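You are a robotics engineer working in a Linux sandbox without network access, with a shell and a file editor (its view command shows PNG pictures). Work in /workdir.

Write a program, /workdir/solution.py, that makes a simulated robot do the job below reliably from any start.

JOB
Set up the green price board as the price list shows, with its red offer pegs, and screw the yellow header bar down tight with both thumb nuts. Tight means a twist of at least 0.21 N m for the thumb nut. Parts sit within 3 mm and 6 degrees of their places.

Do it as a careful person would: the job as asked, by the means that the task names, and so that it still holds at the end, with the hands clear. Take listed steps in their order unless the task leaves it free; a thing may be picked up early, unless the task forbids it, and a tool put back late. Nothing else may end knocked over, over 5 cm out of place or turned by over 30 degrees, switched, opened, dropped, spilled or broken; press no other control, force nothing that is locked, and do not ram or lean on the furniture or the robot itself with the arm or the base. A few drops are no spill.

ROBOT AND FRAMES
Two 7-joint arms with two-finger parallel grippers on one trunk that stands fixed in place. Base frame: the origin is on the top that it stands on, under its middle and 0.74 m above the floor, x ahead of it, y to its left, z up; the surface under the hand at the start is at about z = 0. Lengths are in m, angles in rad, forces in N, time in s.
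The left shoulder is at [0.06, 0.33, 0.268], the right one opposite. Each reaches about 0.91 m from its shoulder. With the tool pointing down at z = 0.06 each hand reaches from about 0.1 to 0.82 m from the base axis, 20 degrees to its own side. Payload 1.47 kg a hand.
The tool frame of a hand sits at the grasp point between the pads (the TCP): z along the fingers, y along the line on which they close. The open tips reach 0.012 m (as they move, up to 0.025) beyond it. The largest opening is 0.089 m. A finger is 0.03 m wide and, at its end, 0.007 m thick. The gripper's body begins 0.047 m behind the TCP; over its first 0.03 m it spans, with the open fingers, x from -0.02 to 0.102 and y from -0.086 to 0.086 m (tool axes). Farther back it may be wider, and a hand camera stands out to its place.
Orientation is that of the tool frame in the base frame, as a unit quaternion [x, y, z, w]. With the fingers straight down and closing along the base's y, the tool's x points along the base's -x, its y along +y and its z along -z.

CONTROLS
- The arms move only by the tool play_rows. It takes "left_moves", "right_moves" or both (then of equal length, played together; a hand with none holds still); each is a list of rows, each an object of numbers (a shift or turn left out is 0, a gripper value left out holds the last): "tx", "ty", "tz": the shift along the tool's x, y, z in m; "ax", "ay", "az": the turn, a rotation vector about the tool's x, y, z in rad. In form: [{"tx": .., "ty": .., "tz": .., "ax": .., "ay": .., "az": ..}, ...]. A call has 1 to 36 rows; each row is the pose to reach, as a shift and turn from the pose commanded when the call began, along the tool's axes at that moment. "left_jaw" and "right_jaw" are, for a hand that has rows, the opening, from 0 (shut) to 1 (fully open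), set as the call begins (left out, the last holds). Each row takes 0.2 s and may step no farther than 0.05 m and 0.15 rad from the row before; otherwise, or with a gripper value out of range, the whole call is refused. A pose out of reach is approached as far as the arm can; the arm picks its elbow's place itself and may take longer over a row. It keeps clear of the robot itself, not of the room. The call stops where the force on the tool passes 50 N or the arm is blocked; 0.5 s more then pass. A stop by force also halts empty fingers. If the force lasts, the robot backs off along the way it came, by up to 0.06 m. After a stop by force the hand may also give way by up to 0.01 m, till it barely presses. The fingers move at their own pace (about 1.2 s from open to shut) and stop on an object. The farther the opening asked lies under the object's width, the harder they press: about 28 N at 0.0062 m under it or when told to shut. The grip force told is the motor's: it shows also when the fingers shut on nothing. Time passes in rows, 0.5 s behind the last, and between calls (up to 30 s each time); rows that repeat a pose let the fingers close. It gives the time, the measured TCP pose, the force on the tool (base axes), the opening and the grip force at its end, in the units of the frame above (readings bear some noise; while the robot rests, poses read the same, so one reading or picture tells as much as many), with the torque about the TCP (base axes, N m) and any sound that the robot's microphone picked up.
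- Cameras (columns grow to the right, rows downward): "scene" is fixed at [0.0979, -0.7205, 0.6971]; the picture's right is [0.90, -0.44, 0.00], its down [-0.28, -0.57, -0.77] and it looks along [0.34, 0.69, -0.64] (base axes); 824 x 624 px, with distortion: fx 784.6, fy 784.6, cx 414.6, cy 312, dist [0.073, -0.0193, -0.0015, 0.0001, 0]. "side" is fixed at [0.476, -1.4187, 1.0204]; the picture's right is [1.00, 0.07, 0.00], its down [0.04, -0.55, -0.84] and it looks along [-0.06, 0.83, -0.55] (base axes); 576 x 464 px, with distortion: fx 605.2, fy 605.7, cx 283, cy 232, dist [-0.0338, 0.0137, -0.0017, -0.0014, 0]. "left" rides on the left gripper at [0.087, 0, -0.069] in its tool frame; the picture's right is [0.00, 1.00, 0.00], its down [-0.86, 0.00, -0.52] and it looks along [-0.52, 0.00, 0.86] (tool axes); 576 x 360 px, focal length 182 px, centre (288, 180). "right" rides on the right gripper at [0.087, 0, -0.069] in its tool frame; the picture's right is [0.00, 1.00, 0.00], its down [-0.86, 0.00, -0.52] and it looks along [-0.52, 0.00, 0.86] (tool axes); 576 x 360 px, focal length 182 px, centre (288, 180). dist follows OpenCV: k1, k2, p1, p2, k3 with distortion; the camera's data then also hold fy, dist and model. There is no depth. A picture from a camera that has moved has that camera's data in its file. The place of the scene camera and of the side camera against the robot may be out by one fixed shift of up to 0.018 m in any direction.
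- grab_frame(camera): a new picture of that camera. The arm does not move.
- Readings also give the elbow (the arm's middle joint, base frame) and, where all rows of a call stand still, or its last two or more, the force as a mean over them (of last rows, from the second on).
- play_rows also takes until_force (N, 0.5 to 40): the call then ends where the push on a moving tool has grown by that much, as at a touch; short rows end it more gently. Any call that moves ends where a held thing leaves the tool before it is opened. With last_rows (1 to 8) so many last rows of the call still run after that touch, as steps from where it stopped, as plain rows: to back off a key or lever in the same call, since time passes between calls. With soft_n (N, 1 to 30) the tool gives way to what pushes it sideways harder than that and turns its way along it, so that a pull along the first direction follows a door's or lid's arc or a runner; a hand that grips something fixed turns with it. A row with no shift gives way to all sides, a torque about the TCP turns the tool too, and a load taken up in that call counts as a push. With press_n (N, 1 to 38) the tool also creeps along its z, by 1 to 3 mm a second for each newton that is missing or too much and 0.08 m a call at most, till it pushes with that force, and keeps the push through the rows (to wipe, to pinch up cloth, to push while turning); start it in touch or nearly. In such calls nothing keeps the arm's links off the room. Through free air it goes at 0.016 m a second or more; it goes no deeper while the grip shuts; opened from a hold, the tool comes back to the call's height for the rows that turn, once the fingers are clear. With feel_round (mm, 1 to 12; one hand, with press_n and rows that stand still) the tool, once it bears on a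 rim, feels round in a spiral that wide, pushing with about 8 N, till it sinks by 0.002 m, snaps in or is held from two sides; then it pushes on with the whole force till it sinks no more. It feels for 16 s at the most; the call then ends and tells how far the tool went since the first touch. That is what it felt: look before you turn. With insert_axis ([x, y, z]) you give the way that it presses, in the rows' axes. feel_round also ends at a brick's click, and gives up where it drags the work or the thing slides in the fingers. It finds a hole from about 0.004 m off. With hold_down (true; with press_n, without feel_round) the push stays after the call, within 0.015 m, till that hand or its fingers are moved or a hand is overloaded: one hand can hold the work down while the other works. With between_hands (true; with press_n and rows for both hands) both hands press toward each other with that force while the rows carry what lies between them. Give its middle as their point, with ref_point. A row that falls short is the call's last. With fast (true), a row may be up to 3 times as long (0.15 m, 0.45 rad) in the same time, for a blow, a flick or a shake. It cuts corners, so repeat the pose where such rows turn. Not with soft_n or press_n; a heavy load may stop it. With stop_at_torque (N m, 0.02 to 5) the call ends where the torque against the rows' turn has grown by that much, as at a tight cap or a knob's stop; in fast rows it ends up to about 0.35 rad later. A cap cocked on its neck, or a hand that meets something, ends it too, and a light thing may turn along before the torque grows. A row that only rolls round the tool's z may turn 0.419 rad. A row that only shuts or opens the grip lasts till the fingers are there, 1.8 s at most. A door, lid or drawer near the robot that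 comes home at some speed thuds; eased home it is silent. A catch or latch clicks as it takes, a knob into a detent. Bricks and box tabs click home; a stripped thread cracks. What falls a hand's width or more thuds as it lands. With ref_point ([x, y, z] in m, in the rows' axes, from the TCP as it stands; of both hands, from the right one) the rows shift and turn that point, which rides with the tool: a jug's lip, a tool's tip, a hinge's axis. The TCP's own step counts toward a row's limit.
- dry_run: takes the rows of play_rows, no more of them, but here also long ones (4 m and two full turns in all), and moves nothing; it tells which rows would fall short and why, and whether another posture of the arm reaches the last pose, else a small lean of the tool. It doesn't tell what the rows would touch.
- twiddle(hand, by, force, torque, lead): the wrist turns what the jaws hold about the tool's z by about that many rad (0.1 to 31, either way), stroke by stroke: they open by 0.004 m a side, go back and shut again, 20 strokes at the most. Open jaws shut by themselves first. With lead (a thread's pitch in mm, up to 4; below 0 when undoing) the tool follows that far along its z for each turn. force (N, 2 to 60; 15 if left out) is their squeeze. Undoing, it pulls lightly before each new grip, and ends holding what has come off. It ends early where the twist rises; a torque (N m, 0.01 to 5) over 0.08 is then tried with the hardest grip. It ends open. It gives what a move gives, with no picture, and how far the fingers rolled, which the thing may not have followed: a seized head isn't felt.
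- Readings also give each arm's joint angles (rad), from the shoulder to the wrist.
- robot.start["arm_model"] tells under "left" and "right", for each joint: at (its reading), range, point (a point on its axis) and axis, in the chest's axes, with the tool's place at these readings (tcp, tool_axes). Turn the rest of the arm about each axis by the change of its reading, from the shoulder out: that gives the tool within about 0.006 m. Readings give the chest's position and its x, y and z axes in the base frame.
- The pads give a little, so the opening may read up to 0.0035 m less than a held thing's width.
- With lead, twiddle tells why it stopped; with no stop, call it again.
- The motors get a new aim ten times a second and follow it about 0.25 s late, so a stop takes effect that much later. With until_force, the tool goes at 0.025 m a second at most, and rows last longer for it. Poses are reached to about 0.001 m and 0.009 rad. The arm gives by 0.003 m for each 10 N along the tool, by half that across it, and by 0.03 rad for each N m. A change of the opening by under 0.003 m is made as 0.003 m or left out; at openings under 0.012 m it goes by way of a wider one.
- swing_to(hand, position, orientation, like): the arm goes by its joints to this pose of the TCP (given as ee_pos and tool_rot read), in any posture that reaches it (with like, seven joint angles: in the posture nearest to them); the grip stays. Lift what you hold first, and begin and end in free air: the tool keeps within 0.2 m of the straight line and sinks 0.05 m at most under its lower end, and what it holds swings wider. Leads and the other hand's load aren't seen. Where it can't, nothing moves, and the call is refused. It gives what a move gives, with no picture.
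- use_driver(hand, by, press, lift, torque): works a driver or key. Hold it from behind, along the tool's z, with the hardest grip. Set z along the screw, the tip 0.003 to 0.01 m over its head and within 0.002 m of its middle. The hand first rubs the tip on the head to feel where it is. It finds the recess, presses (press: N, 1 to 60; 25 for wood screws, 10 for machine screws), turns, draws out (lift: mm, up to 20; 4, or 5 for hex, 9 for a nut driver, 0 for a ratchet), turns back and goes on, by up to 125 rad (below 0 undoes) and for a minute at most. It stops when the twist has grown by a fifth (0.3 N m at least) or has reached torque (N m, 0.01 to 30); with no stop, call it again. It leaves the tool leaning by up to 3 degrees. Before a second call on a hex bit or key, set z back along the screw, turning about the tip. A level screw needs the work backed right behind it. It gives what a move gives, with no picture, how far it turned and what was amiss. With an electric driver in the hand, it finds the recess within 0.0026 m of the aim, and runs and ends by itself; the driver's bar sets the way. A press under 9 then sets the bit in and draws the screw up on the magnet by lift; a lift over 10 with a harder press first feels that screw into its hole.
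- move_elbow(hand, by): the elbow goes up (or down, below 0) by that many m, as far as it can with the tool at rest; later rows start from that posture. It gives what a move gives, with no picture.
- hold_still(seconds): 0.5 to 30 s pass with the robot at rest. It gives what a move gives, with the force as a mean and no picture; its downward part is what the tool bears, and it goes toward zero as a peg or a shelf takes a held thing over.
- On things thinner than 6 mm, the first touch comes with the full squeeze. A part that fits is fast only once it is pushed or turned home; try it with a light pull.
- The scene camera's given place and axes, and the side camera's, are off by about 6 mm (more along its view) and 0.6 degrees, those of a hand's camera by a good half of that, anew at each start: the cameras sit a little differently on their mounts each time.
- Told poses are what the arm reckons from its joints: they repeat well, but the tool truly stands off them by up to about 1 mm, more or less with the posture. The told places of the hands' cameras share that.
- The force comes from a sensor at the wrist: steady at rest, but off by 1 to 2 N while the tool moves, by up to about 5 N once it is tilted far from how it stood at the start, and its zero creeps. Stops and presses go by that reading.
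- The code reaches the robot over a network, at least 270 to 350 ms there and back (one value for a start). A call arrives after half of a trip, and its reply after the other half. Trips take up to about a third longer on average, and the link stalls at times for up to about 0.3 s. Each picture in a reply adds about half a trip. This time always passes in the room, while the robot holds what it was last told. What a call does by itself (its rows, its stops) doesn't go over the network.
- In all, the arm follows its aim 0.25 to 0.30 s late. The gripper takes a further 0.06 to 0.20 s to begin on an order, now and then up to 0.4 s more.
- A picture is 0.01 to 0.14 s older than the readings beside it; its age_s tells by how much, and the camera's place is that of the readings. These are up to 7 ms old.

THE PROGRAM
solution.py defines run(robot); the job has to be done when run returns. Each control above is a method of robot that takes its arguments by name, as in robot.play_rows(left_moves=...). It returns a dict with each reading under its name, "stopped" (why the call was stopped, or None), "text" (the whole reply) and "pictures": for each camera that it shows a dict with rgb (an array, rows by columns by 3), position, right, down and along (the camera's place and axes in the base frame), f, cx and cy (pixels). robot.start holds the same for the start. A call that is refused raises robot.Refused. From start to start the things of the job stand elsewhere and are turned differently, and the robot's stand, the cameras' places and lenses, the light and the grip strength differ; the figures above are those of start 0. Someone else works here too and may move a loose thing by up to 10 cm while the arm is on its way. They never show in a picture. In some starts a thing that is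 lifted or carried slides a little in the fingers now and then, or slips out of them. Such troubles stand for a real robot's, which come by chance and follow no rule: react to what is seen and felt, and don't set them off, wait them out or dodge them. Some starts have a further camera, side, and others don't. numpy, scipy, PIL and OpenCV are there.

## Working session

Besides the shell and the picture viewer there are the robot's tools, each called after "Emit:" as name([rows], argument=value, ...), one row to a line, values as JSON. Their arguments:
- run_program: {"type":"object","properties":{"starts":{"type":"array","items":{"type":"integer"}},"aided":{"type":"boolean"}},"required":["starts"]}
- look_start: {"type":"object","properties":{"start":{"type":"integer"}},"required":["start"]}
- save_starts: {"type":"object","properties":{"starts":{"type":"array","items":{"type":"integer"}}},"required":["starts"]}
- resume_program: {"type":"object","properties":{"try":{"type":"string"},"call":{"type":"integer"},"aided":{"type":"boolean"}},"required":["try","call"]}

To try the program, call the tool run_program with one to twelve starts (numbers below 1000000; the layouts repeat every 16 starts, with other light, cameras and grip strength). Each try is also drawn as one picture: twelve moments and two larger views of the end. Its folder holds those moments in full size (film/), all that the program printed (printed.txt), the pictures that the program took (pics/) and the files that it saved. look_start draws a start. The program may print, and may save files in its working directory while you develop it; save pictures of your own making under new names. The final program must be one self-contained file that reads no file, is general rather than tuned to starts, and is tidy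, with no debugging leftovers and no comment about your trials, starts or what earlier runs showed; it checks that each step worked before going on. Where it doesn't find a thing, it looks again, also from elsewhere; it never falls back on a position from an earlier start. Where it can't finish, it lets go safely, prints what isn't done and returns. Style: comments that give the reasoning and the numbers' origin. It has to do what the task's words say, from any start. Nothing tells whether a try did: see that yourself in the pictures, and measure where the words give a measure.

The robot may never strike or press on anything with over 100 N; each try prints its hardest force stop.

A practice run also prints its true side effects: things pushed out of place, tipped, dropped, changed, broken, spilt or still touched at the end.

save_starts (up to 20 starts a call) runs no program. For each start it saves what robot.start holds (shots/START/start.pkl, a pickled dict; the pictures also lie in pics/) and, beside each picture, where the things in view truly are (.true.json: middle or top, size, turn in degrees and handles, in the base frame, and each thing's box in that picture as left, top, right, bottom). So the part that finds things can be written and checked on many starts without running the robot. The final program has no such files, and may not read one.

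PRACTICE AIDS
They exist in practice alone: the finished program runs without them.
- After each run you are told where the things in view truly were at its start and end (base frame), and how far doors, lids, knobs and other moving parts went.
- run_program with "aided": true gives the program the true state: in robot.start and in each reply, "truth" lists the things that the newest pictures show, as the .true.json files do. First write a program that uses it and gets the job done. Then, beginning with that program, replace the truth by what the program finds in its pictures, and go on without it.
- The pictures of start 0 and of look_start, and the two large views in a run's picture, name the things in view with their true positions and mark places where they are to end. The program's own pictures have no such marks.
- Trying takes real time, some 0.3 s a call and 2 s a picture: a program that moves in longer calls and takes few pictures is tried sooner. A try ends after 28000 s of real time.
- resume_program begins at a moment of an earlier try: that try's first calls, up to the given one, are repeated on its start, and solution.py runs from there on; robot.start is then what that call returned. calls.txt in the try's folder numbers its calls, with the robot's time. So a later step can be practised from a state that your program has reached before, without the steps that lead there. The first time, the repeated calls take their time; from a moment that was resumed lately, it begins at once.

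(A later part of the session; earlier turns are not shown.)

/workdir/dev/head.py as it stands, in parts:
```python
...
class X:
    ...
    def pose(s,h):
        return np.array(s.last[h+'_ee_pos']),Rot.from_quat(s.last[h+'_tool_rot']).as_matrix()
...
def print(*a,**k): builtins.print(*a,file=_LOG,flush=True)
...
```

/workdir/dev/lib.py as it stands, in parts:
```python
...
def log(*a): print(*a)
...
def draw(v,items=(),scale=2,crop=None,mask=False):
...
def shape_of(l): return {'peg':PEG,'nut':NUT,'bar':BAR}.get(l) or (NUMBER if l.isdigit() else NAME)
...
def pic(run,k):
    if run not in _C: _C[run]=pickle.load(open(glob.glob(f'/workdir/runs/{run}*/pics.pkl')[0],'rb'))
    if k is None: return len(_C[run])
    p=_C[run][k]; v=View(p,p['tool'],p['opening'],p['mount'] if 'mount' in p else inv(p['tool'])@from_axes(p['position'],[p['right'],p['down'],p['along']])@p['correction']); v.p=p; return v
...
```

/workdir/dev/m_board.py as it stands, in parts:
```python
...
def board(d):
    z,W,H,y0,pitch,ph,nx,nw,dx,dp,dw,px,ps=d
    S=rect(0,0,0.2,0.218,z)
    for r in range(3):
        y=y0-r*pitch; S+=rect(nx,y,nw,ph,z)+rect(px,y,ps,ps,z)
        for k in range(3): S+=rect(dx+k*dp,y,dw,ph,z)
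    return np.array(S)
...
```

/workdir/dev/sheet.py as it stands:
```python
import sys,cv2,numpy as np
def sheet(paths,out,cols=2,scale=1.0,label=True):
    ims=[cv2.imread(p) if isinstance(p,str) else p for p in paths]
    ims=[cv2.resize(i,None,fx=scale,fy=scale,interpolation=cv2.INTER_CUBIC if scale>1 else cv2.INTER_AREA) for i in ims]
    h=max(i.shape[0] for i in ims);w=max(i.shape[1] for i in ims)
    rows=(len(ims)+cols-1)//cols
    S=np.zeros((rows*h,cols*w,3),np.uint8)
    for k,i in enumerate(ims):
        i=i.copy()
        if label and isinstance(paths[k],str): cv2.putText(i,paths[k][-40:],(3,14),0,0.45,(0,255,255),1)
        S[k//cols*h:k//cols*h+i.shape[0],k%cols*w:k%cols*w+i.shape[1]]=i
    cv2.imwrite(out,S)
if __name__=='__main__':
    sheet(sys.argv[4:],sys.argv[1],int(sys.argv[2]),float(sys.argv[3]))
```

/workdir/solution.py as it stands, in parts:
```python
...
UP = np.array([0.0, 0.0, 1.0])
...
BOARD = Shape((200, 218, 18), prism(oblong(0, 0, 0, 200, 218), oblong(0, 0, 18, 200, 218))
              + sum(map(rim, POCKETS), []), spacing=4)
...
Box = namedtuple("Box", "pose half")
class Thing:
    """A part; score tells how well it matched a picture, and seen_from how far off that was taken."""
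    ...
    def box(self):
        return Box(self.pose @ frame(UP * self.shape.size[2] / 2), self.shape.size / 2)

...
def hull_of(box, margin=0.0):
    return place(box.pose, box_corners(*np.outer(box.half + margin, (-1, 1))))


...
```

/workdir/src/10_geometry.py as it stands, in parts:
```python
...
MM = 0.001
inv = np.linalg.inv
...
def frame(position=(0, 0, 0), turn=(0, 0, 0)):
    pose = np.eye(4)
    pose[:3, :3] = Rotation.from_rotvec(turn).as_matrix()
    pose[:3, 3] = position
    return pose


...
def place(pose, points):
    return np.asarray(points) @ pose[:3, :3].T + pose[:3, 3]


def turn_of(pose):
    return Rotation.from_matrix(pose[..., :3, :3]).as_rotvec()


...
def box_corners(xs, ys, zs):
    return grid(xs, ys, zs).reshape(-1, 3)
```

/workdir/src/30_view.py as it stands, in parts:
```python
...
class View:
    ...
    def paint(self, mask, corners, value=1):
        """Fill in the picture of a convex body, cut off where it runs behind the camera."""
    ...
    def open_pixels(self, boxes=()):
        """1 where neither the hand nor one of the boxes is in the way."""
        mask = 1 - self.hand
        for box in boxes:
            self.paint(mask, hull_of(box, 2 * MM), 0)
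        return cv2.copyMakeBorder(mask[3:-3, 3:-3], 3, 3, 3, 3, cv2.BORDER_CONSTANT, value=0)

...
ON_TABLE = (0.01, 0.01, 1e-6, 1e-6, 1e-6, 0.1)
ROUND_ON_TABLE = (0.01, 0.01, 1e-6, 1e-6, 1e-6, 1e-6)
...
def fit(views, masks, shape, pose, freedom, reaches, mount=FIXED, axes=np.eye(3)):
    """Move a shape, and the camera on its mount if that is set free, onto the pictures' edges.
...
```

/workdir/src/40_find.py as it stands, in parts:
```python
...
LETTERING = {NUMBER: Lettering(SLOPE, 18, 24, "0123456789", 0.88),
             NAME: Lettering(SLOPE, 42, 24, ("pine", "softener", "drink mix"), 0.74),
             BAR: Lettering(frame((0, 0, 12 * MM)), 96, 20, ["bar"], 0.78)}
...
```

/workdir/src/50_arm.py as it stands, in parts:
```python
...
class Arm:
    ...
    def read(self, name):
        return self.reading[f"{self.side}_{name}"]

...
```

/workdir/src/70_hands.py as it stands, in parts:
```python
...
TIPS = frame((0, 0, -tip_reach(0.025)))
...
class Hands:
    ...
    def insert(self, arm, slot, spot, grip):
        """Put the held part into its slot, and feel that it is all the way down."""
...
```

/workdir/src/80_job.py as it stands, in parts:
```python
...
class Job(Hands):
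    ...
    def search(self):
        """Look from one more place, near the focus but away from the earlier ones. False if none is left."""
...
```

View /workdir/start0/pics/000_scene.png

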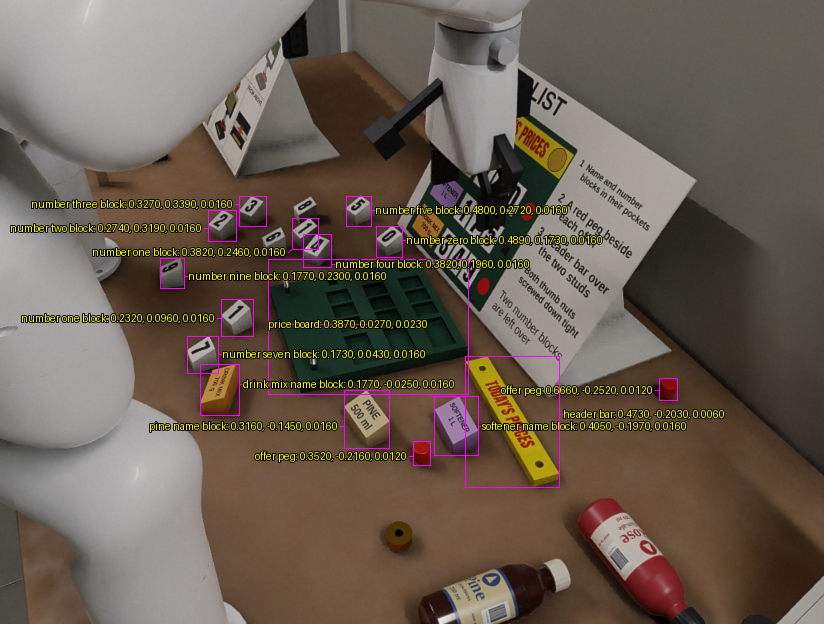

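```bash
cd /workdir; sed -n 1,60p runs/025_start21/log.txt | cut -c1-230; echo ......; sed -n 130,240p runs/025_start21/log.txt | cut -c1-200
```

```text
#0#1#2#3#4#5#6#7#8#9calibrate right 4 [396.2, 4.2, 0.0, -89.2] 0.95 [ 1.5 -4.4 -1.2] [3.6 4.  2.1]
#10#11#12#13calibrate left 4 [395.8, 3.9, 0.0, -89.3] 0.96 [1.3 4.  8. ] [-0.9 -3.  -0.1]
list ['pine', '1', '2', '0', 'peg', 'softener', '1', '7', '5', 'drink mix', '3', '4', '9', 'peg'] [520.6, -0.1, 0.9, -90.4] ['0', '1', '1', '2', '3', '4', '5', '6', '7', '8', '9', 'bar', 'drink mix', 'nut', 'nut', 'peg', 'peg', 'p
plan 3 left [329.3, 313.6, -0.0, -111.0] grip [0.0, 0.0, 35.2, 180.0] -1.00 to [-12.0, -82.0, 11.0, -0.0] 1.9 t 146.6 
#14  close look [('3', '[330.6, 314.2, -0.0, -111.0]', '1.94')]
  grip 0.03 [-0.2, -0.4, -0.0, 0.0]
#15  board [0.2, -0.2, 0.0, -0.1] 0.88 438
  in hand [-0.3 -0.2  0. ] 0.75 free [-0.9 -0.1  0.4] [ 0.1 -0.5 -0.1] 0.99
  press [0.1, -0.7, -0.1, -0.1] [-3.1  1.9 -6.4]
#16  board [-0.5, 0.3, 0.0, 0.1] 0.87 442
  in place 3 3 0.97 [0. 0. 0.]
plan 9 right [227.6, 213.6, -0.0, -70.9] grip [0.0, 0.0, 35.2, -0.0] -1.00 to [50.0, -82.0, 11.0, -0.0] 3.1 t 113.3 
#17  close look [('9', '[229.2, 214.0, 0.0, -71.0]', '1.93')]
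  grip 0.03 [-0.2, 0.0, -0.2, -0.1]
#18  board [-0.1, 0.1, 0.0, 0.2] 0.99 374
  in hand [-0.5  0.6  0. ] 0.67 free [-1.8  0.5  0.7] [ 0.  -1.6 -0.2] 0.93
  press [0.7, 0.2, -0.2, -0.3] [-1.9 -1.4 -5.3]
#19  board [-0.5, 0.1, 0.0, -0.1] 0.99 365
  in place 9 9 0.97 [0. 0. 0.]
plan 4 right [329.8, 188.5, 0.0, -114.4] grip [0.0, 0.0, 35.2, -0.0] -1.00 to [19.0, -82.0, 11.0, -0.0] 3.8 t 252.7 
#20  close look [('4', '[328.3, 188.2, 0.0, -114.5]', '1.87')]
  grip 0.03 [-0.3, 0.0, 0.1, -0.1]
#21  board [0.0, 0.3, 0.0, -0.0] 0.99 407
  in hand [-0.4  0.8  0. ] 0.75 free [-1.7  0.6  0.6] [-0.  -1.4 -0.2] 0.95
  press [0.5, 0.3, -0.4, -0.2] [-2.9 -2.3 -7.6]
#22  board [-0.4, -0.2, 0.0, 0.2] 0.97 431
  in place 4 4 0.96 [0. 0. 0.]
plan 5 left [506.6, 242.6, 0.0, -88.4] grip [0.0, 0.0, 35.2, 180.0] -1.00 to [50.0, -30.0, 11.0, -0.0] 2.8 t 216.2 
#23  close look [('5', '[504.7, 242.1, 0.0, -87.9]', '1.95')]
  grip 0.03 [0.0, -0.3, -0.0, -0.1]
#24  board [1.3, -0.6, 0.0, -0.3] 1.00 256
  in hand [-0.6  0.3  0. ] 0.85 free [-0.7  0.3 -0. ] [ 0.1 -0.2 -0.2] 1.00
  press [-0.4, -0.4, 0.0, 0.2] [-2.1  1.6 -5.8]
#25  board [-0.3, 0.1, 0.0, -0.1] 0.98 317
  in place 5 5 0.98 [0. 0. 0.]
plan 1 left [413.4, 250.7, -0.0, -104.3] grip [0.0, 0.0, 35.2, 180.0] -1.00 to [-12.0, -30.0, 11.0, -0.0] 1.8 t 327.7 
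#26  close look [('1', '[414.0, 251.2, 0.0, -104.0]', '1.98')]
  grip 0.03 [0.2, -0.0, -0.5, -0.0]
#27  board [0.3, 0.4, 0.0, 0.0] 0.88 266
  in hand [ 0.5 -0.2  0. ] 0.70 free [-0.3 -0.1  0.3] [ 0. -1. -0.] 0.95
  press [0.2, -0.0, 0.0, -0.1] [-1.6  1.1 -4.5]
#28  board [-0.1, -0.1, 0.0, 0.1] 0.92 255
  in place 1 1 0.98 [0. 0. 0.]
plan 0 left [460.2, 164.3, 0.0, -80.2] grip [0.0, 0.0, 35.2, 180.0] -1.00 to [50.0, 22.0, 11.0, -0.0] 4.5 t 356.7 
#29  close look [('0', '[459.7, 164.4, 0.0, -80.2]', '1.92')]
  grip 0.03 [0.7, 0.2, -0.2, 0.0]
#30  board [-0.5, -0.0, 0.0, -0.0] 0.99 271
  in hand [-0.2 -0.   0. ] 0.71 free [-1.   0.   0.3] [ 0.1 -1.1 -0.1] 0.96
  press [0.5, -0.3, -0.3, 0.4] [-1.8  1.7 -5.6]
#31  board [0.4, -0.2, 0.0, -0.0] 0.99 316
  in place 0 0 0.97 [0. 0. 0.]
plan 7 left [213.5, 143.0, 0.0, -106.3] grip [0.0, 0.0, 35.2, 180.0] -1.00 to [19.0, -30.0, 11.0, -0.0] 1.6 t 385.2 
#32  close look [('7', '[214.5, 143.6, 0.0, -105.8]', '1.97')]
  grip 0.03 [0.3, 0.5, 0.1, 0.1]
#33  board [0.1, 0.0, 0.0, -0.0] 0.97 150
  in hand [-0.1  0.3  0. ] 0.69 free [-1.1  0.4  0.4] [ 0.1 -0.9 -0.2] 0.95
  press [0.3, -0.1, -0.2, -0.2] [-1.5  1.  -4.5]
#34  board [-0.1, 0.0, 0.0, -0.0] 0.92 178
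  in place 7 7 0.97 [0. 0. 0.]
plan 1 left [198.5, 59.4, 0.0, -87.3] grip [0.0, 0.0, 35.2, 180.0] -1.00 to [-12.0, 22.0, 11.0, -0.0] 3.7 t 415.1 
......
#61  close look [('peg', '[216.9, -335.8, -0.0, 0.0]', '1.43')]
  grip 0.0188 [-0.5, -0.3, 0.0, 0.0]
  set down [0.1, 0.1, 0.3, -0.2]
plan peg right [236.0, 2.0, 0.0, 45.0] grip [0.0, 0.0, 34.5, -150.0] -1.00 to [83.0, 22.0, 11.0, 150.0] 2.5 t 748.0 
#62  close look []
plan peg right [236.1, 1.6, -0.0, 0.0] grip [0.0, 0.0, 34.5, -120.0] -1.00 to [83.0, 22.0, 11.0, 120.0] 2.5 t 751.6 
#63  close look [('peg', '[236.1, 1.3, -0.0, -0.0]', '1.51')]
  grip 0.0188 [0.1, -0.3, -0.0, -0.1]
#64  board [0.6, 0.3, 0.0, -0.2] 0.99 88
  in hand [0.2 0.8 0. ] 0.69 free [0.2 0.5 1.8] [ 0.8  6.6 -0.2] 0.90
  SLID
  press [-0.0, 0.3, 1.6, -0.1] [-2.1 -1.1 -5.2]
#65  board [0.1, -0.1, 0.0, 0.2] 0.96 67
  in place peg None
  NOT IN PLACE
left []
plan bar right [335.9, -241.3, -0.0, -178.9] grip [0.0, 0.0, 28.2, -0.0] -1.00 to [0.0, 87.0, 18.0, -0.0] 17.0 t 778.0 
#66  close look [('bar', '[336.1, -241.1, 0.0, -178.6]', '1.84')]
  grip 0.03 [-0.0, 0.2, -0.1, -0.1]
#67  board [-0.4, -0.3, 0.0, -0.3] 0.96 48
TROUBLE BoardLost the board is not where it was [483.6, 5.5, 97.7, -89.4]
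#68  set down [0.2, 0.4, -0.2, -0.1]
plan bar left [236.0, 2.0, 0.0, -89.0] grip [0.0, 0.0, 28.2, 180.0] -1.00 to [0.0, 87.0, 18.0, -0.0] 17.0 t 628.5 
#69  close look [('bar', '[236.4, 1.7, 0.0, -88.9]', '1.88')]
  grip 0.03 [-0.2, 0.4, -0.4, 0.1]
#70  board [0.2, 0.3, -0.0, -0.6] 0.98 51
TROUBLE BoardLost the board is not where it was [483.6, 5.7, 97.2, 91.0]
#71  set down [0.5, -0.2, -0.2, -0.1]
plan bar left [236.0, 2.0, 0.0, -88.9] grip [0.0, 0.0, 28.2, -0.0] -1.00 to [0.0, 87.0, 18.0, -0.0] 18.1 t 853.5 
#72  close look [('bar', '[236.7, 1.1, 0.0, -89.0]', '1.94')]
  grip 0.03 [0.0, 0.4, 0.1, 0.1]
#73  board [0.5, -0.8, 0.0, -0.5] 0.64 59
TROUBLE BoardLost the board is not where it was [483.3, 5.7, 98.2, -89.0]
#74  set down [-0.2, 0.1, -0.4, 0.0]
plan bar right [236.0, 2.0, 0.0, -89.0] grip [0.0, 0.0, 28.2, 180.0] -1.00 to [0.0, 87.0, 18.0, -0.0] 18.1 t 819.1 
#75  close look [('bar', '[235.2, 2.8, 0.0, -88.8]', '1.85')]
  grip 0.03 [0.1, -0.0, -0.4, 0.3]
#76  board [-0.9, -1.2, 0.0, -0.1] 1.00 56
TROUBLE BoardLost the board is not where it was [483.5, 5.2, 98.1, 91.0]
#77  set down [-0.6, -0.4, 0.4, 0.0]
plan bar right [236.0, 2.0, 0.0, -89.0] grip [0.0, 0.0, 28.2, -0.0] -1.00 to [0.0, 87.0, 18.0, -0.0] 21.0 t 937.1 
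#78  close look [('bar', '[236.8, 2.3, 0.0, -88.7]', '1.93')]
  grip 0.03 [0.3, -0.4, 0.1, 0.3]
#79  board [-0.0, -0.3, 0.0, -0.3] 0.96 46
TROUBLE BoardLost the board is not where it was [482.9, 5.7, 97.9, -89.0]
#80  set down [0.3, -0.2, -0.1, -0.1]
plan bar left [236.0, 2.0, 0.0, -89.0] grip [0.0, 0.0, 28.2, 180.0] -1.00 to [0.0, 87.0, 18.0, -0.0] 21.0 t 897.9 
#81  close look [('bar', '[235.9, 1.7, 0.0, -89.0]', '1.88')]
  grip 0.03 [0.1, -0.2, 0.2, -0.1]
#82  board [0.1, 0.1, -0.0, -0.4] 0.98 50
TROUBLE BoardLost the board is not where it was [483.1, 4.9, 97.7, 91.1]
#83  set down [-0.1, -0.1, -0.1, -0.0]
plan bar left [236.0, 2.0, 0.0, -88.9] grip [0.0, 0.0, 28.2, -0.0] -1.00 to [0.0, 87.0, 18.0, -0.0] 22.1 t 1013.1 
#84  close look [('bar', '[236.4, 2.3, 0.0, -88.8]', '1.86')]
  grip 0.03 [0.2, 0.3, -0.0, -0.3]
#85  board [0.4, -0.3, 0.0, -0.5] 0.66 58
left ['bar']
plan nut right [530.1, -291.0, -0.0, 0.0] grip [0.0, 0.0, 30.0, 180.0] -1.00 to [-80.0, 87.0, 37.5, -120.0] 10.3 t 979.5 
#86  close look [('nut', '[530.5, -288.9, -0.0, -0.0]', '1.38')]
  grip 0.0277 [0.4, -0.3, -0.2, 0.1]
#87  board [-1.0, 1.0, 0.0, -0.2] 0.96 107
  in hand [-0.3  0.4  0. ] 0.81 free [-1.9  0.3  0.7] [ 0.  -2.3 -0. ] 0.90
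  press [0.9, -0.2, 0.2, -0.3] [ 0.2 -3.1 -5.7]
  strokes -0.8999999999999999 3.15
  stroke 0.64 turns [482.0, 85.6, 65.8, 150.5] [-0.05, 0.13, 0.04] 0.0272
  stroke 1.29 turns [482.0, 85.8, 65.7, 150.5] [0.02, 0.08, 0.02] 0.028
  stroke 1.93 turns [481.6, 86.1, 63.8, 150.5] [0.06, 0.05, 0.03] 0.028
  stroke 2.58 turns [481.9, 85.9, 63.9, 150.9] [0.03, 0.03, -0.01] 0.0272
  stroke 3.22 turns [481.9, 86.0, 62.9, 150.5] [0.02, 0.09, -0.02] 0.0277
  stroke 3.87 turns [481.6, 86.2, 62.2, 150.6] [0.06, 0.05, 0.03] 0.028
  stroke 4.51 turns [481.7, 86.2, 61.5, 150.3] [-0.02, 0.07, 0.03] 0.0277
  stroke 5.16 turns [482.0, 86.0, 60.9, 150.8] [0.0, 0.04, 0.04] 0.0272
  stroke 5.80 turns [482.1, 85.9, 60.1, 150.5] [-0.03, 0.05, 0.03] 0.0277
  stopped stopped in row 11 (right hand): the torque grew by the amount asked; the commanded pose is now the measured one
  stroke 5.95 turns [481.5, 86.3, 60.0, -31.0] [0.01, 0.05, -0.14] 0.028
  stopped stopped in row 19 (right hand): the torque grew by the amount asked; the commanded pose is now the measured one
  tighten 0.35 False -0.04 [481.8, 86.4, 60.0, -6.3]
#88  board [-0.1, 0.8, 0.0, 0.4] 0.70 73
  in place nut None
  NOT IN PLACE
plan nut right [156.3, -174.2, -0.0, -0.0] grip [3.2, 5.6, 31.3, -120.0] -0.97 to [236.0, 2.0, 0.0, -0.0] 1.8 t 1210.8 SHIFT
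#89  close look [('nut', '[157.9, -174.4, -0.0, -0.0]', '1.22')]
  grip 0.028 [0.3, 0.2, 0.2, -0.2]
  set down [-0.4, 0.3, 0.1, 0.0]
plan nut right [236.0, 2.0, 0.0, -0.0] grip [0.0, 0.0, 30.0, -120.0] -1.00 to [80.0, 87.0, 37.5, 60.0] 5.5 t 1244.3 
#90  close look [('nut', '[236.4, 1.3, -0.0, 0.0]', '1.38')]
  grip 0.028 [-0.1, -0.1, -0.0, -0.1]
#91  board [0.7, -2.3, 0.0, -0.3] 0.98 120
  in hand [0.8 0.2 0. ] 0.78 free [-1.3  0.1  1. ] [ 0.4 -3.   0. ] 0.91
  SLID
  press [-0.7, 0.0, 1.2, -0.3] [-2.1  1.2 -4.5]
  strokes -2.85 2.6999999999999997
  stroke 0.88 turns [483.2, -74.4, 65.7, 56.5] [-0.01, 0.06, 0.0] 0.0272
  stroke 1.77 turns [482.3, -75.8, 63.8, 56.1] [0.01, 0.14, 0.03] 0.028
  stroke 2.65 turns [482.7, -75.6, 62.5, 56.2] [0.02, 0.08, 0.03] 0.0272
  stroke 3.53 turns [483.1, -75.0, 62.1, 56.4] [0.01, 0.06, 0.02] 0.028
  stroke 4.42 turns [483.0, -74.7, 61.0, 56.5] [0.02, 0.07, 0.02] 0.0277
  stroke 5.30 turns [482.9, -75.0, 60.1, 56.5] [-0.08, -0.08, 0.03] 0.0272
  stopped stopped in row 15 (right hand): the torque grew by the amount asked; the commanded pose is now the measured one
  stroke 5.96 turns [484.2, -75.2, 59.1, 138.2] [0.08, 0.03, -0.16] 0.028
  stopped stopped in row 19 (right hand): the torque grew by the amount asked; the commanded pose is now the measured one
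  tighten 0.35 False -0.07 [481.9, -74.1, 59.5, -16.0]
#92  board [-0.5, 0.5, 0.0, -0.3] 0.93 80
  in place nut None
  NOT IN PLACE
left []
real 1124 cpu 122
```

```bash
cd /workdir; sed -n 125,250p runs/025_start23/log.txt | cut -c1-220
```

```text
#51  board [0.8, -0.6, -0.0, 0.1] 1.00 217
  in hand [ 0.2 -0.1  0. ] 0.83 free [ 0.1 -0.1 -0.8] [ 0.  -1.2  0. ] 0.85
  press [0.4, 1.3, -28.7, 0.3] [ 0.7 -0.1 -5.5]
  feel [-0.4, 0.0, -28.9, 0.8] [-0.3  2.  -5.8]
  feel [0.2, 2.6, -28.7, 0.8] [ 1.6  0.1 -7.8]
TROUBLE Trouble the left arm did not get through: None [362.4, -28.2, 98.8, -85.2]
#52  set down [0.5, -0.2, -0.3, -0.0]
plan softener left [308.0, 50.0, 0.0, -85.5] grip [0.0, 0.0, 35.2, 180.0] -1.00 to [-62.0, -30.0, 11.0, -0.0] 5.5 t 767.0 
#53  close look [('softener', '[307.8, 51.5, -0.0, -85.5]', '1.84')]
  grip 0.03 [0.1, -0.3, 0.3, -0.1]
#54  board [-0.2, 0.4, -0.0, 0.1] 0.94 158
  in hand [-0.1  0.1  0. ] 0.76 free [-0.   0.  -0.6] [-0.  -0.6 -0.1] 0.95
  press [0.8, -0.3, -29.2, 0.2] [ 0.2  0.3 -5.5]
  feel [2.2, 1.0, -29.0, 1.0] [ 0.8 -1.9 -7.3]
  feel [1.6, -2.0, -28.8, 0.7] [-1.3  0.8 -9.4]
TROUBLE Trouble the left arm did not get through: None [362.5, -26.9, 98.1, 95.1]
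#55  set down [0.4, 0.5, 0.2, -0.1]
plan softener right [296.0, 50.0, 0.0, -84.9] grip [0.0, 0.0, 35.2, -0.0] -1.00 to [-62.0, -30.0, 11.0, -0.0] 5.6 t 688.4 
#56  close look [('softener', '[295.7, 48.5, 0.0, -85.1]', '1.71')]
  grip 0.03 [-0.1, 0.8, -0.2, 0.2]
#57  board [-0.5, -0.7, 0.0, -0.3] 1.00 221
  in hand [-0.3  0.   0. ] 0.84 free [ 0.3  0.  -1.8] [-0.1 -1.3  0.3] 0.81
  press [0.9, 0.8, -28.8, 0.3] [ 0.3 -1.  -5.6]
  feel [-0.5, 0.1, -28.7, 1.0] [-1.1  1.3 -7.7]
  feel [-0.4, 3.1, -28.7, 0.5] [ 1.8  0.1 -6. ]
left ['2', 'softener', 'drink mix']
plan peg right [327.3, -324.9, -0.0, -0.0] grip [0.0, 0.0, 34.5, 180.0] -1.00 to [83.0, -82.0, 11.0, 180.0] 1.8 t 914.0 
#58  close look [('peg', '[327.4, -324.3, -0.0, -0.0]', '1.25')]
SLIP softener [327.2, -324.6, 34.8, 180.0] 932.8 clock: 932.8
left_ee_pos: [0.2306, 0.4996, 0.3503]
left_tool_rot: [0.385, 0.923, -0.001, 0.002]
left_force: [0.8, -0.6, 0.0]
left_mean force: [0.72, -0.62, -0.09]
left_ft_torque: [0.13, 0.13, -0.01]
left_opening: 0.04
left_finger_force: 0.1
left_joint angles: [-0.709, -0.808, -0.047, 2.346, -0.03, 1.602, 1.609]
left_elbow: [-0.0749, 0.218, 0.5082]
right_ee_pos: [0.3272, -0.3246, 0.0348]
right_tool
#59#60#61['2', '6', '8', 'bar', 'drink mix', 'nut', 'nut', 'peg', 'peg']
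plan peg right [235.8, -138.8, -0.0, 0.0] grip [0.0, 0.0, 34.5, -120.0] -1.00 to [83.0, -82.0, 11.0, 120.0] 1.9 t 950.3 
#62  close look [('peg', '[236.0, -137.7, -0.0, 0.0]', '1.41')]
  grip 0.0188 [0.3, -0.0, -0.4, 0.1]
#63  board [0.5, 1.1, 0.0, -0.0] 0.87 173
  in hand [-0.6 -0.   0. ] 0.65 free [-0.8  0.1  2.8] [-0.3  5.3 -0. ] 0.77
  SLID
  press [-0.2, 0.3, 2.5, 0.1] [-2.6 -2.7 -6.4]
#64  board [-0.6, -0.4, 0.0, -0.0] 0.93 152
  in place peg None
  NOT IN PLACE
plan peg right [326.2, -329.5, -0.0, 0.0] grip [0.0, 0.0, 34.5, 150.0] -1.00 to [83.0, 22.0, 11.0, -150.0] 2.0 t 984.1 
#65  close look [('peg', '[325.9, -329.0, -0.0, -0.0]', '1.25')]
  grip 0.0188 [0.2, -0.0, -0.2, 0.0]
#66  board [0.1, 0.1, 0.0, 0.1] 0.93 157
  in hand [-1.1  0.1  0. ] 0.50 free [-1.8 -0.   3.6] [ 0.4  6.2 -0. ] 0.88
  SLID
  press [-0.2, 0.9, -3.9, 0.1] [-0.8 -1.  -3.9]
  stopped stopped in row 2 (right hand): it sank and bears again, or is held from two sides; the commanded pose is now the measured one
  feel [-1.9, -0.5, 3.1, 0.2] [ 0.4  0.1 -0.5]
#67  board [-0.2, 0.0, 0.0, -0.0] 0.88 131
  in place peg ('[1.0, -0.2, -0.0, 0.0]', '1.32')
left []
plan bar right [538.4, -402.6, -0.0, 10.7] grip [0.0, 0.0, 28.2, 180.0] -1.00 to [0.0, 87.0, 18.0, -0.0] 16.2 t 1019.2 
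#68  close look [('bar', '[536.5, -401.3, 0.0, 10.7]', '1.87')]
  grip 0.03 [0.3, 0.1, -0.2, 0.0]
#69  board [-0.6, 0.1, -0.0, -0.1] 0.78 176
  in hand [ 0.2 -0.5 -0. ] 0.92 free [ 1.2 -0.5 -1.9] [-0.   0.2  0.2] 0.99
  press [-0.1, -0.8, 0.1, -0.2] [ 0.7  2.3 -5.9]
#70  board [0.5, 0.3, -0.0, 0.3] 0.90 242
  in place bar bar 0.91 [-1.2  0.   0. ]
left []
plan nut right [210.4, -1.8, 0.0, 0.0] grip [0.0, 0.0, 30.0, -120.0] -1.00 to [-80.0, 87.0, 37.5, 30.0] 4.7 t 1054.0 
#71  close look [('nut', '[209.8, -1.4, -0.0, -0.0]', '1.35')]
  grip 0.0272 [0.3, -0.0, -0.5, -0.1]
#72  board [-0.4, -0.9, -0.0, 0.1] 0.93 243
  in hand [-0.1 -0.3  0. ] 0.74 free [-1.3 -0.4  0.5] [ 0.8 -1.6 -0.1] 0.86
  press [0.6, -0.2, -0.1, -0.1] [-1.3  1.4 -4.2]
  strokes -3.15 1.95
  stroke 0.81 turns [478.9, 0.8, 66.8, 73.2] [0.03, 0.08, 0.01] 0.0272
  stroke 1.62 turns [478.6, 0.1, 65.3, 73.0] [-0.02, 0.0, 0.03] 0.0276
  stroke 2.44 turns [478.5, -0.1, 64.7, 73.0] [-0.03, 0.03, 0.03] 0.0281
  stroke 3.25 turns [478.6, -0.1, 63.7, 73.0] [0.04, 0.0, 0.01] 0.0272
  stroke 4.06 turns [478.7, 0.2, 63.1, 72.8] [0.02, 0.0, 0.03] 0.0272
  stroke 4.87 turns [478.5, -0.0, 61.8, 72.8] [-0.02, -0.02, 0.03] 0.0281
  stroke 5.68 turns [478.7, -0.4, 61.3, 73.0] [-0.02, -0.06, 0.02] 0.0281
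  stopped stopped in row 22 (right hand): the torque grew by the amount asked; the commanded pose is now the measured one
  stroke 6.02 turns [478.7, 0.4, 60.4, -117.2] [0.01, 0.03, -0.1] 0.0272
  stopped stopped in row 11 (right hand): the torque grew by the amount asked; the commanded pose is now the measured one
  tighten 0.35 False -0.07 [478.6, 0.3, 60.9, -11.9]
#73  board [0.4, 0.0, 0.0, -0.0] 0.91 160
  in place nut None
  NOT IN PLACE
plan nut right [181.4, -415.8, -0.0, 0.0] grip [3.2, -5.6, 31.3, 120.0] -0.97 to [332.0, 62.0, 0.0, 135.0] 1.9 t 1204.7 SHIFT
#74  close look []
#75search right [ 240. -400.  200.] ['2', '6', '8', 'drink mix', 'nut']
plan nut right [180.3, -417.0, 0.0, 0.0] grip [3.2, -5.6, 31.3, 120.0] -0.97 to [332.0, 62.0, 0.0, 135.0] 1.9 t 1237.2 SHIFT
#76  close look [('nut', '[179.7, -417.4, -0.0, 0.0]', '1.12')]
  grip 0.0281 [-0.7, -0.4, -0.2, -0.3]
  set down [0.5, 0.3, -0.3, 0.2]
plan nut right [332.0, 62.0, 0.0, 135.0] grip [0.0, 0.0, 30.0, 90.0] -1.00 to [80.0, 87.0, 37.5, 180.0] 13.4 t 1282.2 
#77  close look []
plan nut right [332.6, 61.5, -0.0, -0.0] grip [0.0, 0.0, 30.0, -120.0] -1.00 to [80.0, 87.0, 37.5, 30.0] 13.4 t 1286.4 
#78  close look [('nut', '[332.5, 61.4, -0.0, -0.0]', '1.35')]
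  grip 0.0276 [0.2, 0.4, 0.6, -0.1]
#79  board [-0.3, -0.1, -0.0, -0.1] 0.96 226
  in hand [-0.1 -0.3  0. ] 0.81 free [-1.1 -0.3  0.2] [ 0.2 -2.1  0. ] 0.84
  press [0.4, -0.3, 0.3, 0.0] [-2.4  0.8 -4.6]
  strokes -3.0 2.4
  stroke 0.86 turns [491.4, -159.8, 65.9, 46.7] [-0.07, 0.06, 0.01] 0.0281
  stroke 1.72 turns [491.2, -160.0, 64.6, 46.9] [-0.01, 0.04, 0.02] 0.0272
  stroke 2.58 turns [491.5, -159.7, 64.1, 46.8] [0.03, -0.01, 0.01] 0.0276
  stroke 3.44 turns [491.5, -159.8, 62.7, 47.5] [-0.03, -0.02, 0.02] 0.0281
  stroke 4.30 turns [491.9, -159.4, 61.6, 47.1] [0.05, -0.09, -0.03] 0.0272
  stroke 5.16 turns [491.3, -160.2, 59.0, 47.0] [0.01, -0.07, -0.02] 0.0276
  stroke 6.02 turns [491.7, -159.9, 58.8, 47.1] [-0.04, -0.1, 0.11] 0.0281
  stopped stopped in row 2 (right hand): the torque grew by the amount asked; the commanded pose is now the measured one
  stroke 6.02 turns [491.2, -159.5, 59.6, -5.6] [-0.03, -0.05, -0.03] 0.0272
  stopped stopped in row 5 (right hand): the torque grew by the amount asked; the commanded pose is now the measured one
  tighten 0.35 False -0.07 [491.6, -159.4, 60.8, -10.2]
#80  board [0.5, 0.8, -0.0, -0.0] 1.00 93
  in place nut None
  NOT IN PLACE
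left []
real 1178 cpu 127
```

```bash
cd /workdir; grep -h -B3 -A0 "SLIP" runs/025*/log.txt runs/024*/log.txt | cut -c1-250 | head -50; cat dev/t_hold.py; cat dev/drops.py | head -40; cat dev/t_fall.py; cat dev/fall_all.sh; cat exp/drops.py; ls runs/025_start23
```

```text
#26  close look [('1', '[418.6, 136.1, 0.0, -94.2]', '1.98')]
  grip 0.03 [-0.0, -0.2, 0.2, -0.1]
  stopped stopped in row 16 (left hand): the held thing left the tool; the commanded pose is now the measured one
SLIP 1 [418.9, -73.6, 105.7, 94.6] 308.4 clock: 308.4
--
left ['2', 'softener', 'drink mix']
plan peg right [327.3, -324.9, -0.0, -0.0] grip [0.0, 0.0, 34.5, 180.0] -1.00 to [83.0, -82.0, 11.0, 180.0] 1.8 t 914.0 
#58  close look [('peg', '[327.4, -324.3, -0.0, -0.0]', '1.25')]
SLIP softener [327.2, -324.6, 34.8, 180.0] 932.8 clock: 932.8
import sys; sys.path.insert(0,'/workdir/dev')
from lib import *
for run in sys.argv[1:]:
  for k in range(pic(run,None)):
    v=pic(run,k); p=v.p
    if not p['held']: continue
    sh=shape_of(p['held'][0]); H=p['held'][1]; before=v.tool@H
    masks=[v.open_pixels()]; v.paint(masks[0],hull_of(Thing(None,sh,before).box(),10*MM))
    axes=np.abs(H[:3,:3]); fr=np.r_[(.01,.001,.01)@axes,(.003,.2,.01)@axes]
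    out=[]
    for dz,sw in itertools.product((0,.005,.01),(0,-.2,.2)):
        f=fit([v],masks,sh,v.tool@frame((0,0,.02+dz),(0,sw,0))@frame((0,0,-.02))@H,fr,(4,3,2,1.2))
        h=inv(v.tool)@f.pose; out.append((f.support,(h-H)[:3,3]*1000,np.degrees(turn_of(h@inv(H)))))
    out.sort(key=lambda o:-o[0]); print(run,k,p['held'][0],' | '.join('%.2f %s %s'%(s,a.round(1),b.round(1)) for s,a,b in out[:1]+out[3:4]))
import sys,re; sys.path.insert(0,"/workdir/dev")
from lib import *
def drops(pat='026'):
    for d in sorted(glob.glob(f'/workdir/runs/{pat}*')):
        run=d.split('/')[-1]
        for m in re.findall(r'DROP (.*)',open(d+'/log.txt').read()):
            yield (run,)+eval(m)
if __name__=='__main__':
    ims=[]
    for n,(run,l,a,b,p) in enumerate(drops()):
        print(n,run[9:],l,b-a,end=' | ')
        if b>a:
            v=pic(run,a); im=cv2.resize(np.ascontiguousarray(draw(v,[],1,crop=(np.array(p),125))),(210,210)); cv2.putText(im,'%d %s'%(n,l),(4,16),0,.55,(0,255,255),2); ims.append(im)
    contact(ims,'/workdir/view/a.png',9)
import sys; sys.path.insert(0,"/workdir/dev")
from drops import *
import lib
D=list(drops()); sel=[int(a) for a in sys.argv[2:]]; part=int(sys.argv[1]); ims=[]; 
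import os
cache=pickle.load(open('/workdir/view/fallen.pkl','rb')) if os.path.exists('/workdir/view/fallen.pkl') else {}
out={}; RR={}
def table_of(v):
    B=v.p['board']; m=v.open_pixels([sheet_box(v.p['sheet']),Thing('',BOARD,B).box()])
    rings=place(B,np.vstack([circle(0,0,0,r,60) for r in (0.16,0.2,0.25)])); rings=rings[v.sample(m,rings,0)>0]
    return np.median(v.sample(v.tint,rings),0)
for n,(run,l,a,b,p) in enumerate(D):
    if b-a<2 or (sel and n not in sel) or (not sel and int(run[-2:])%2!=part): continue
    vs=[pic(run,k) for k in range(a,b)]; P=vs[0].p; B=P['board']
    things=[Thing(x,shape_of(x),T) for x,T in P['loose']]+[Thing(x,shape_of(x),B@T) for x,T in P['mounted']]
    things+=[Thing(D[m][1],shape_of(D[m][1]),{**cache,**out}[m][0]) for m in range(n) if D[m][0]==run and m in {**cache,**out} and {**cache,**out}[m][1]>0.6]
    R=offline(run,15).room if run not in RR else RR[run]; RR[run]=R; R.board=B; R.loose=things; R.mounted=[]
    t=time.time(); f=find_fallen(vs,R,Thing(l,shape_of(l),frame(p))); t=time.time()-t
    if f.score==0: print(n,l,'none'); continue
    ax=slice(0 if f.shape in LETTERING else 2,3)
    low=place(f.pose,f.shape.points)[:,2].min()
    print(n,l,len(vs),'%.2f'%f.score,(f.middle()*1000).round(),'up',f.pose[2,:3].round(2),'low %.1f'%(low*1000),'off %.0f'%(length(f.middle()[:2]-p[:2])*1000),'%.0fs'%t,flush=True); out[n]=(f.pose,f.score)
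    c=sorted(vs,key=lambda v:length(v.eye-f.middle())+(v.sample(v.open_pixels(),f.middle(),0)==0))[:2]
    im=np.hstack([cv2.resize(np.ascontiguousarray(draw(v,[(f.shape,f.pose)],3,crop=(f.middle(),90 if l!='bar' else 260))),(156,156)) for v in c]); cv2.putText(im,'%d %.2f'%(n,f.score),(4,16),0,.55,(0,255,255),2); ims.append(im)
pickle.dump((out,ims),open(f'/workdir/view/fall{part}.pkl','wb'))
cd /workdir; export OMP_NUM_THREADS=1 OPENBLAS_NUM_THREADS=1
python dev/t_fall.py 0 > view/f0.txt 2>&1 & python dev/t_fall.py 1 > view/f1.txt 2>&1; wait; sort -n view/f0.txt view/f1.txt
python - <<'P'
import sys,pickle; sys.path.insert(0,'/workdir/dev')
from sheet import sheet
o={};ims={}
for k in (0,1):
    a,b=pickle.load(open(f'/workdir/view/fall{k}.pkl','rb')); o.update(a); ims.update(zip(a,b))
pickle.dump(o,open('/workdir/view/fallen.pkl','wb')); sheet([ims[k] for k in sorted(ims)],'/workdir/view/a.png',6)
P

BUDGET = 780
def run(robot):
    J = Job(robot); J.get_ready(); J.survey(0.36); room = J.room
    rng = np.random.default_rng(int(abs(room.board[0, 3]) * 1e6))
    slots = J.steps[0]
    for _ in range(5):
        try:
            plan = J.choose(slots)
            J.carry_out(plan, slots)
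        except Trouble as t:
            log("TROUBLE", t); J.active.held = None; J.active.move(lifted(J.active.aim, 0.04))
    kinds = [NUMBER, PEG, NAME, NUT, NUMBER, BAR, PEG, NUT, NAME, NUMBER]
    k0 = rng.integers(6)
    for n, shape in enumerate(kinds[k0:] + kinds[:k0]):
        takes = [(J.price(a, t.pose @ g.pose, g, t), a, t, g) for t in room.loose if t.shape is shape and t.seen_from < 0.9 for a in J.arms for g in placing_grips(shape)]
        takes = [t for t in takes if t[0] < np.inf]
        if not takes: continue
        _, arm, thing, grip = min(takes, key=lambda t: t[0] + 2 * (t[1] is not J.active))
        try:
            if not J.take(Plan(0, arm, thing, grip, None, None)): continue
            for _ in range(30):
                p = place(room.board, np.r_[rng.uniform(-0.1, 0.1, 2), 0]) if n % 2 else next(room.free_spots()) + np.r_[rng.uniform(-0.03, 0.03, 2), 0]
                goal = tool_pose(p[0], p[1], rng.uniform(0.105, 0.125), rng.uniform(-3.1, 3.1), rng.uniform(-0.3, 0.3))
                if room.judge(arm, goal[None], 0.05, arm.held)[0] > 0.005 and J.go(arm, goal): break
        except Trouble as t:
            log("TROUBLE", t)
        label = thing.label; arm.held = None
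        d = frame(np.r_[rng.uniform(-0.02, 0.02, 2), 0])
        arm.move(d @ arm.aim, opening=FULL_OPENING)
        point = arm.aim[:3, 3] * (1, 1, 0); first = len(_PICS)
        try: J.look_round(arm, point)
        except Trouble as t: log("TROUBLE", t)
        log("\nDROP", repr((label, first, len(_PICS), point.round(4).tolist())))
calls.txt
film
film.png
log.txt
pics
pics.pkl
printed.txt
solution.py
```

```bash
cd /workdir; cat > dev/t_hold.py <<'E'
import sys,re; sys.path.insert(0,'/workdir/dev')
from lib import *
for d in sorted(glob.glob('/workdir/runs/02[3-6]*')):
  run=d.split('/')[-1]
  try: n=pic(run,None)
  except Exception: continue
  L=open(d+'/log.txt').read()
  for k in range(n):
    v=pic(run,k); p=v.p
    if not p['held'] or p['held'][0] not in sys.argv[1:]: continue
    m=re.search(r'#%d  board.*\n  in hand.*\n(?:  SLID\n)?  press (\[.*?\])'%k,L)
    if not m: continue
    sh=shape_of(p['held'][0]); H=p['held'][1]; before=v.tool@H
    B=fit([v],[v.open_pixels([v.p and Box(before@frame(sh.middle),sh.size/2)]+[Thing(l,shape_of(l),p['board']@T).box() for l,T in p['mounted']])],BOARD,p['board'],ON_TABLE,(3,2,1.2))
    masks=[v.open_pixels()]; v.paint(masks[0],hull_of(Thing(None,sh,before).box(),10*MM)); about=v.tool@inv(TIPS); A=v.tool[:3,:3]
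    out=[]
    for x,z,sw in box_corners((-0.005, 0, 0.005), (0, 0.005, 0.01), (-0.15, 0, 0.15)):
        f=fit([v],masks,sh,about@frame((x,0,z),(0,sw,0))@inv(about)@before,(0.01,0.001,0.01,0.003,0.2,0.01),(4,3,2,1.2),axes=A)
        f.pose[:3,3]+=0.013*(v.eye-f.pose[:3,3])
        h=inv(v.tool)@f.pose; out.append((f.support,(h-H)[:3,3]*1000,np.degrees(turn_of(h@inv(H))),f.count))
    g=fit([v],masks,sh,before,ON_TABLE if sh in LETTERING else ROUND_ON_TABLE,(3,2,1.2))
    out.sort(key=lambda o:-o[0]); print(run,k,p['held'][0],'flat %.2f'%g.support,((inv(v.tool)@g.pose-H)[:3,3]*1000).round(1),' | '.join('%.2f %s %s %d'%(s,a.round(1),b.round(1),c) for s,a,b,c in out[:1]),'press',m.group(1), 'SLID' in m.group(0))
E
python dev/t_hold.py peg nut bar
```

```text
025_start21 59 peg flat 0.69 [0.2 0.5 0. ] 0.81 [1.3 0.6 0.3] [0.  6.5 0. ] 58 press [0.2, 0.3, 1.4, -0.0] True
025_start21 64 peg flat 0.64 [ 0.5  0.6 -0. ] 0.81 [ 2.   0.5 -0.1] [ 0.  6. -0.] 58 press [-0.0, 0.3, 1.6, -0.1] True
025_start21 87 nut flat 0.91 [ 0.   0.7 -0. ] 0.98 [ 0.1  0.6 -0.5] [ 0.  -1.2 -0. ] 56 press [0.9, -0.2, 0.2, -0.3] False
025_start21 91 nut flat 0.91 [0.4 0.7 0. ] 0.95 [ 0.8  0.7 -1. ] [ 0.  -1.5  0.1] 56 press [-0.7, 0.0, 1.2, -0.3] True
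025_start23 63 peg flat 0.62 [-0.4  0.1  0. ] 0.79 [-1.8  0.1  0.3] [ 0.  -9.3 -0. ] 53 press [-0.2, 0.3, 2.5, 0.1] True
025_start23 66 peg flat 0.62 [-0.7  0.   0. ] 0.81 [-2.2  0.   0.2] [  0.  -10.4  -0.1] 53 press [-0.2, 0.9, -3.9, 0.1] True
025_start23 69 bar flat 0.87 [ 0.2  0.1 -0. ] 1.00 [ 1.1  0.1 -2. ] [0.  0.1 0.1] 182 press [-0.1, -0.8, 0.1, -0.2] False
025_start23 72 nut flat 0.89 [ 0.1 -0.   0. ] 0.91 [ 0.  -0.  -0.2] [ 0.  -0.3 -0.1] 56 press [0.6, -0.2, -0.1, -0.1] False
025_start23 79 nut flat 0.91 [0.4 0.  0. ] 0.93 [ 0.4  0.1 -0.3] [ 0.  -0.7 -0. ] 56 press [0.4, -0.3, 0.3, 0.0] False
```

```bash
cd /workdir; cat > dev/z2.py <<'E'
import sys; sys.path.insert(0,"/workdir/dev")
from lib import *
ims=[]
for a in sys.argv[1:]:
    run,k=a.split(':'); v=pic(run,int(k)); p=v.p
    if p['held']: l,T=p['held'][0],v.tool@p['held'][1]
    else: l,T=p['mounted'][-1][0],p['board']@p['mounted'][-1][1]
    sh=shape_of(l); c=place(T,UP*sh.size[2]/2)
    for it in ([],[(sh,T)]):
        im=np.ascontiguousarray(draw(v,it,6,crop=(c,150))); cv2.putText(im,str(k),(4,16),0,.6,(0,255,255),2); ims.append(im)
contact(ims,'/workdir/view/a.png',4)
E
python dev/z2.py 025_start21:59 025_start21:64 025_start23:63 025_start23:66 025_start21:65 025_start23:64
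```

```text
(no output)
```

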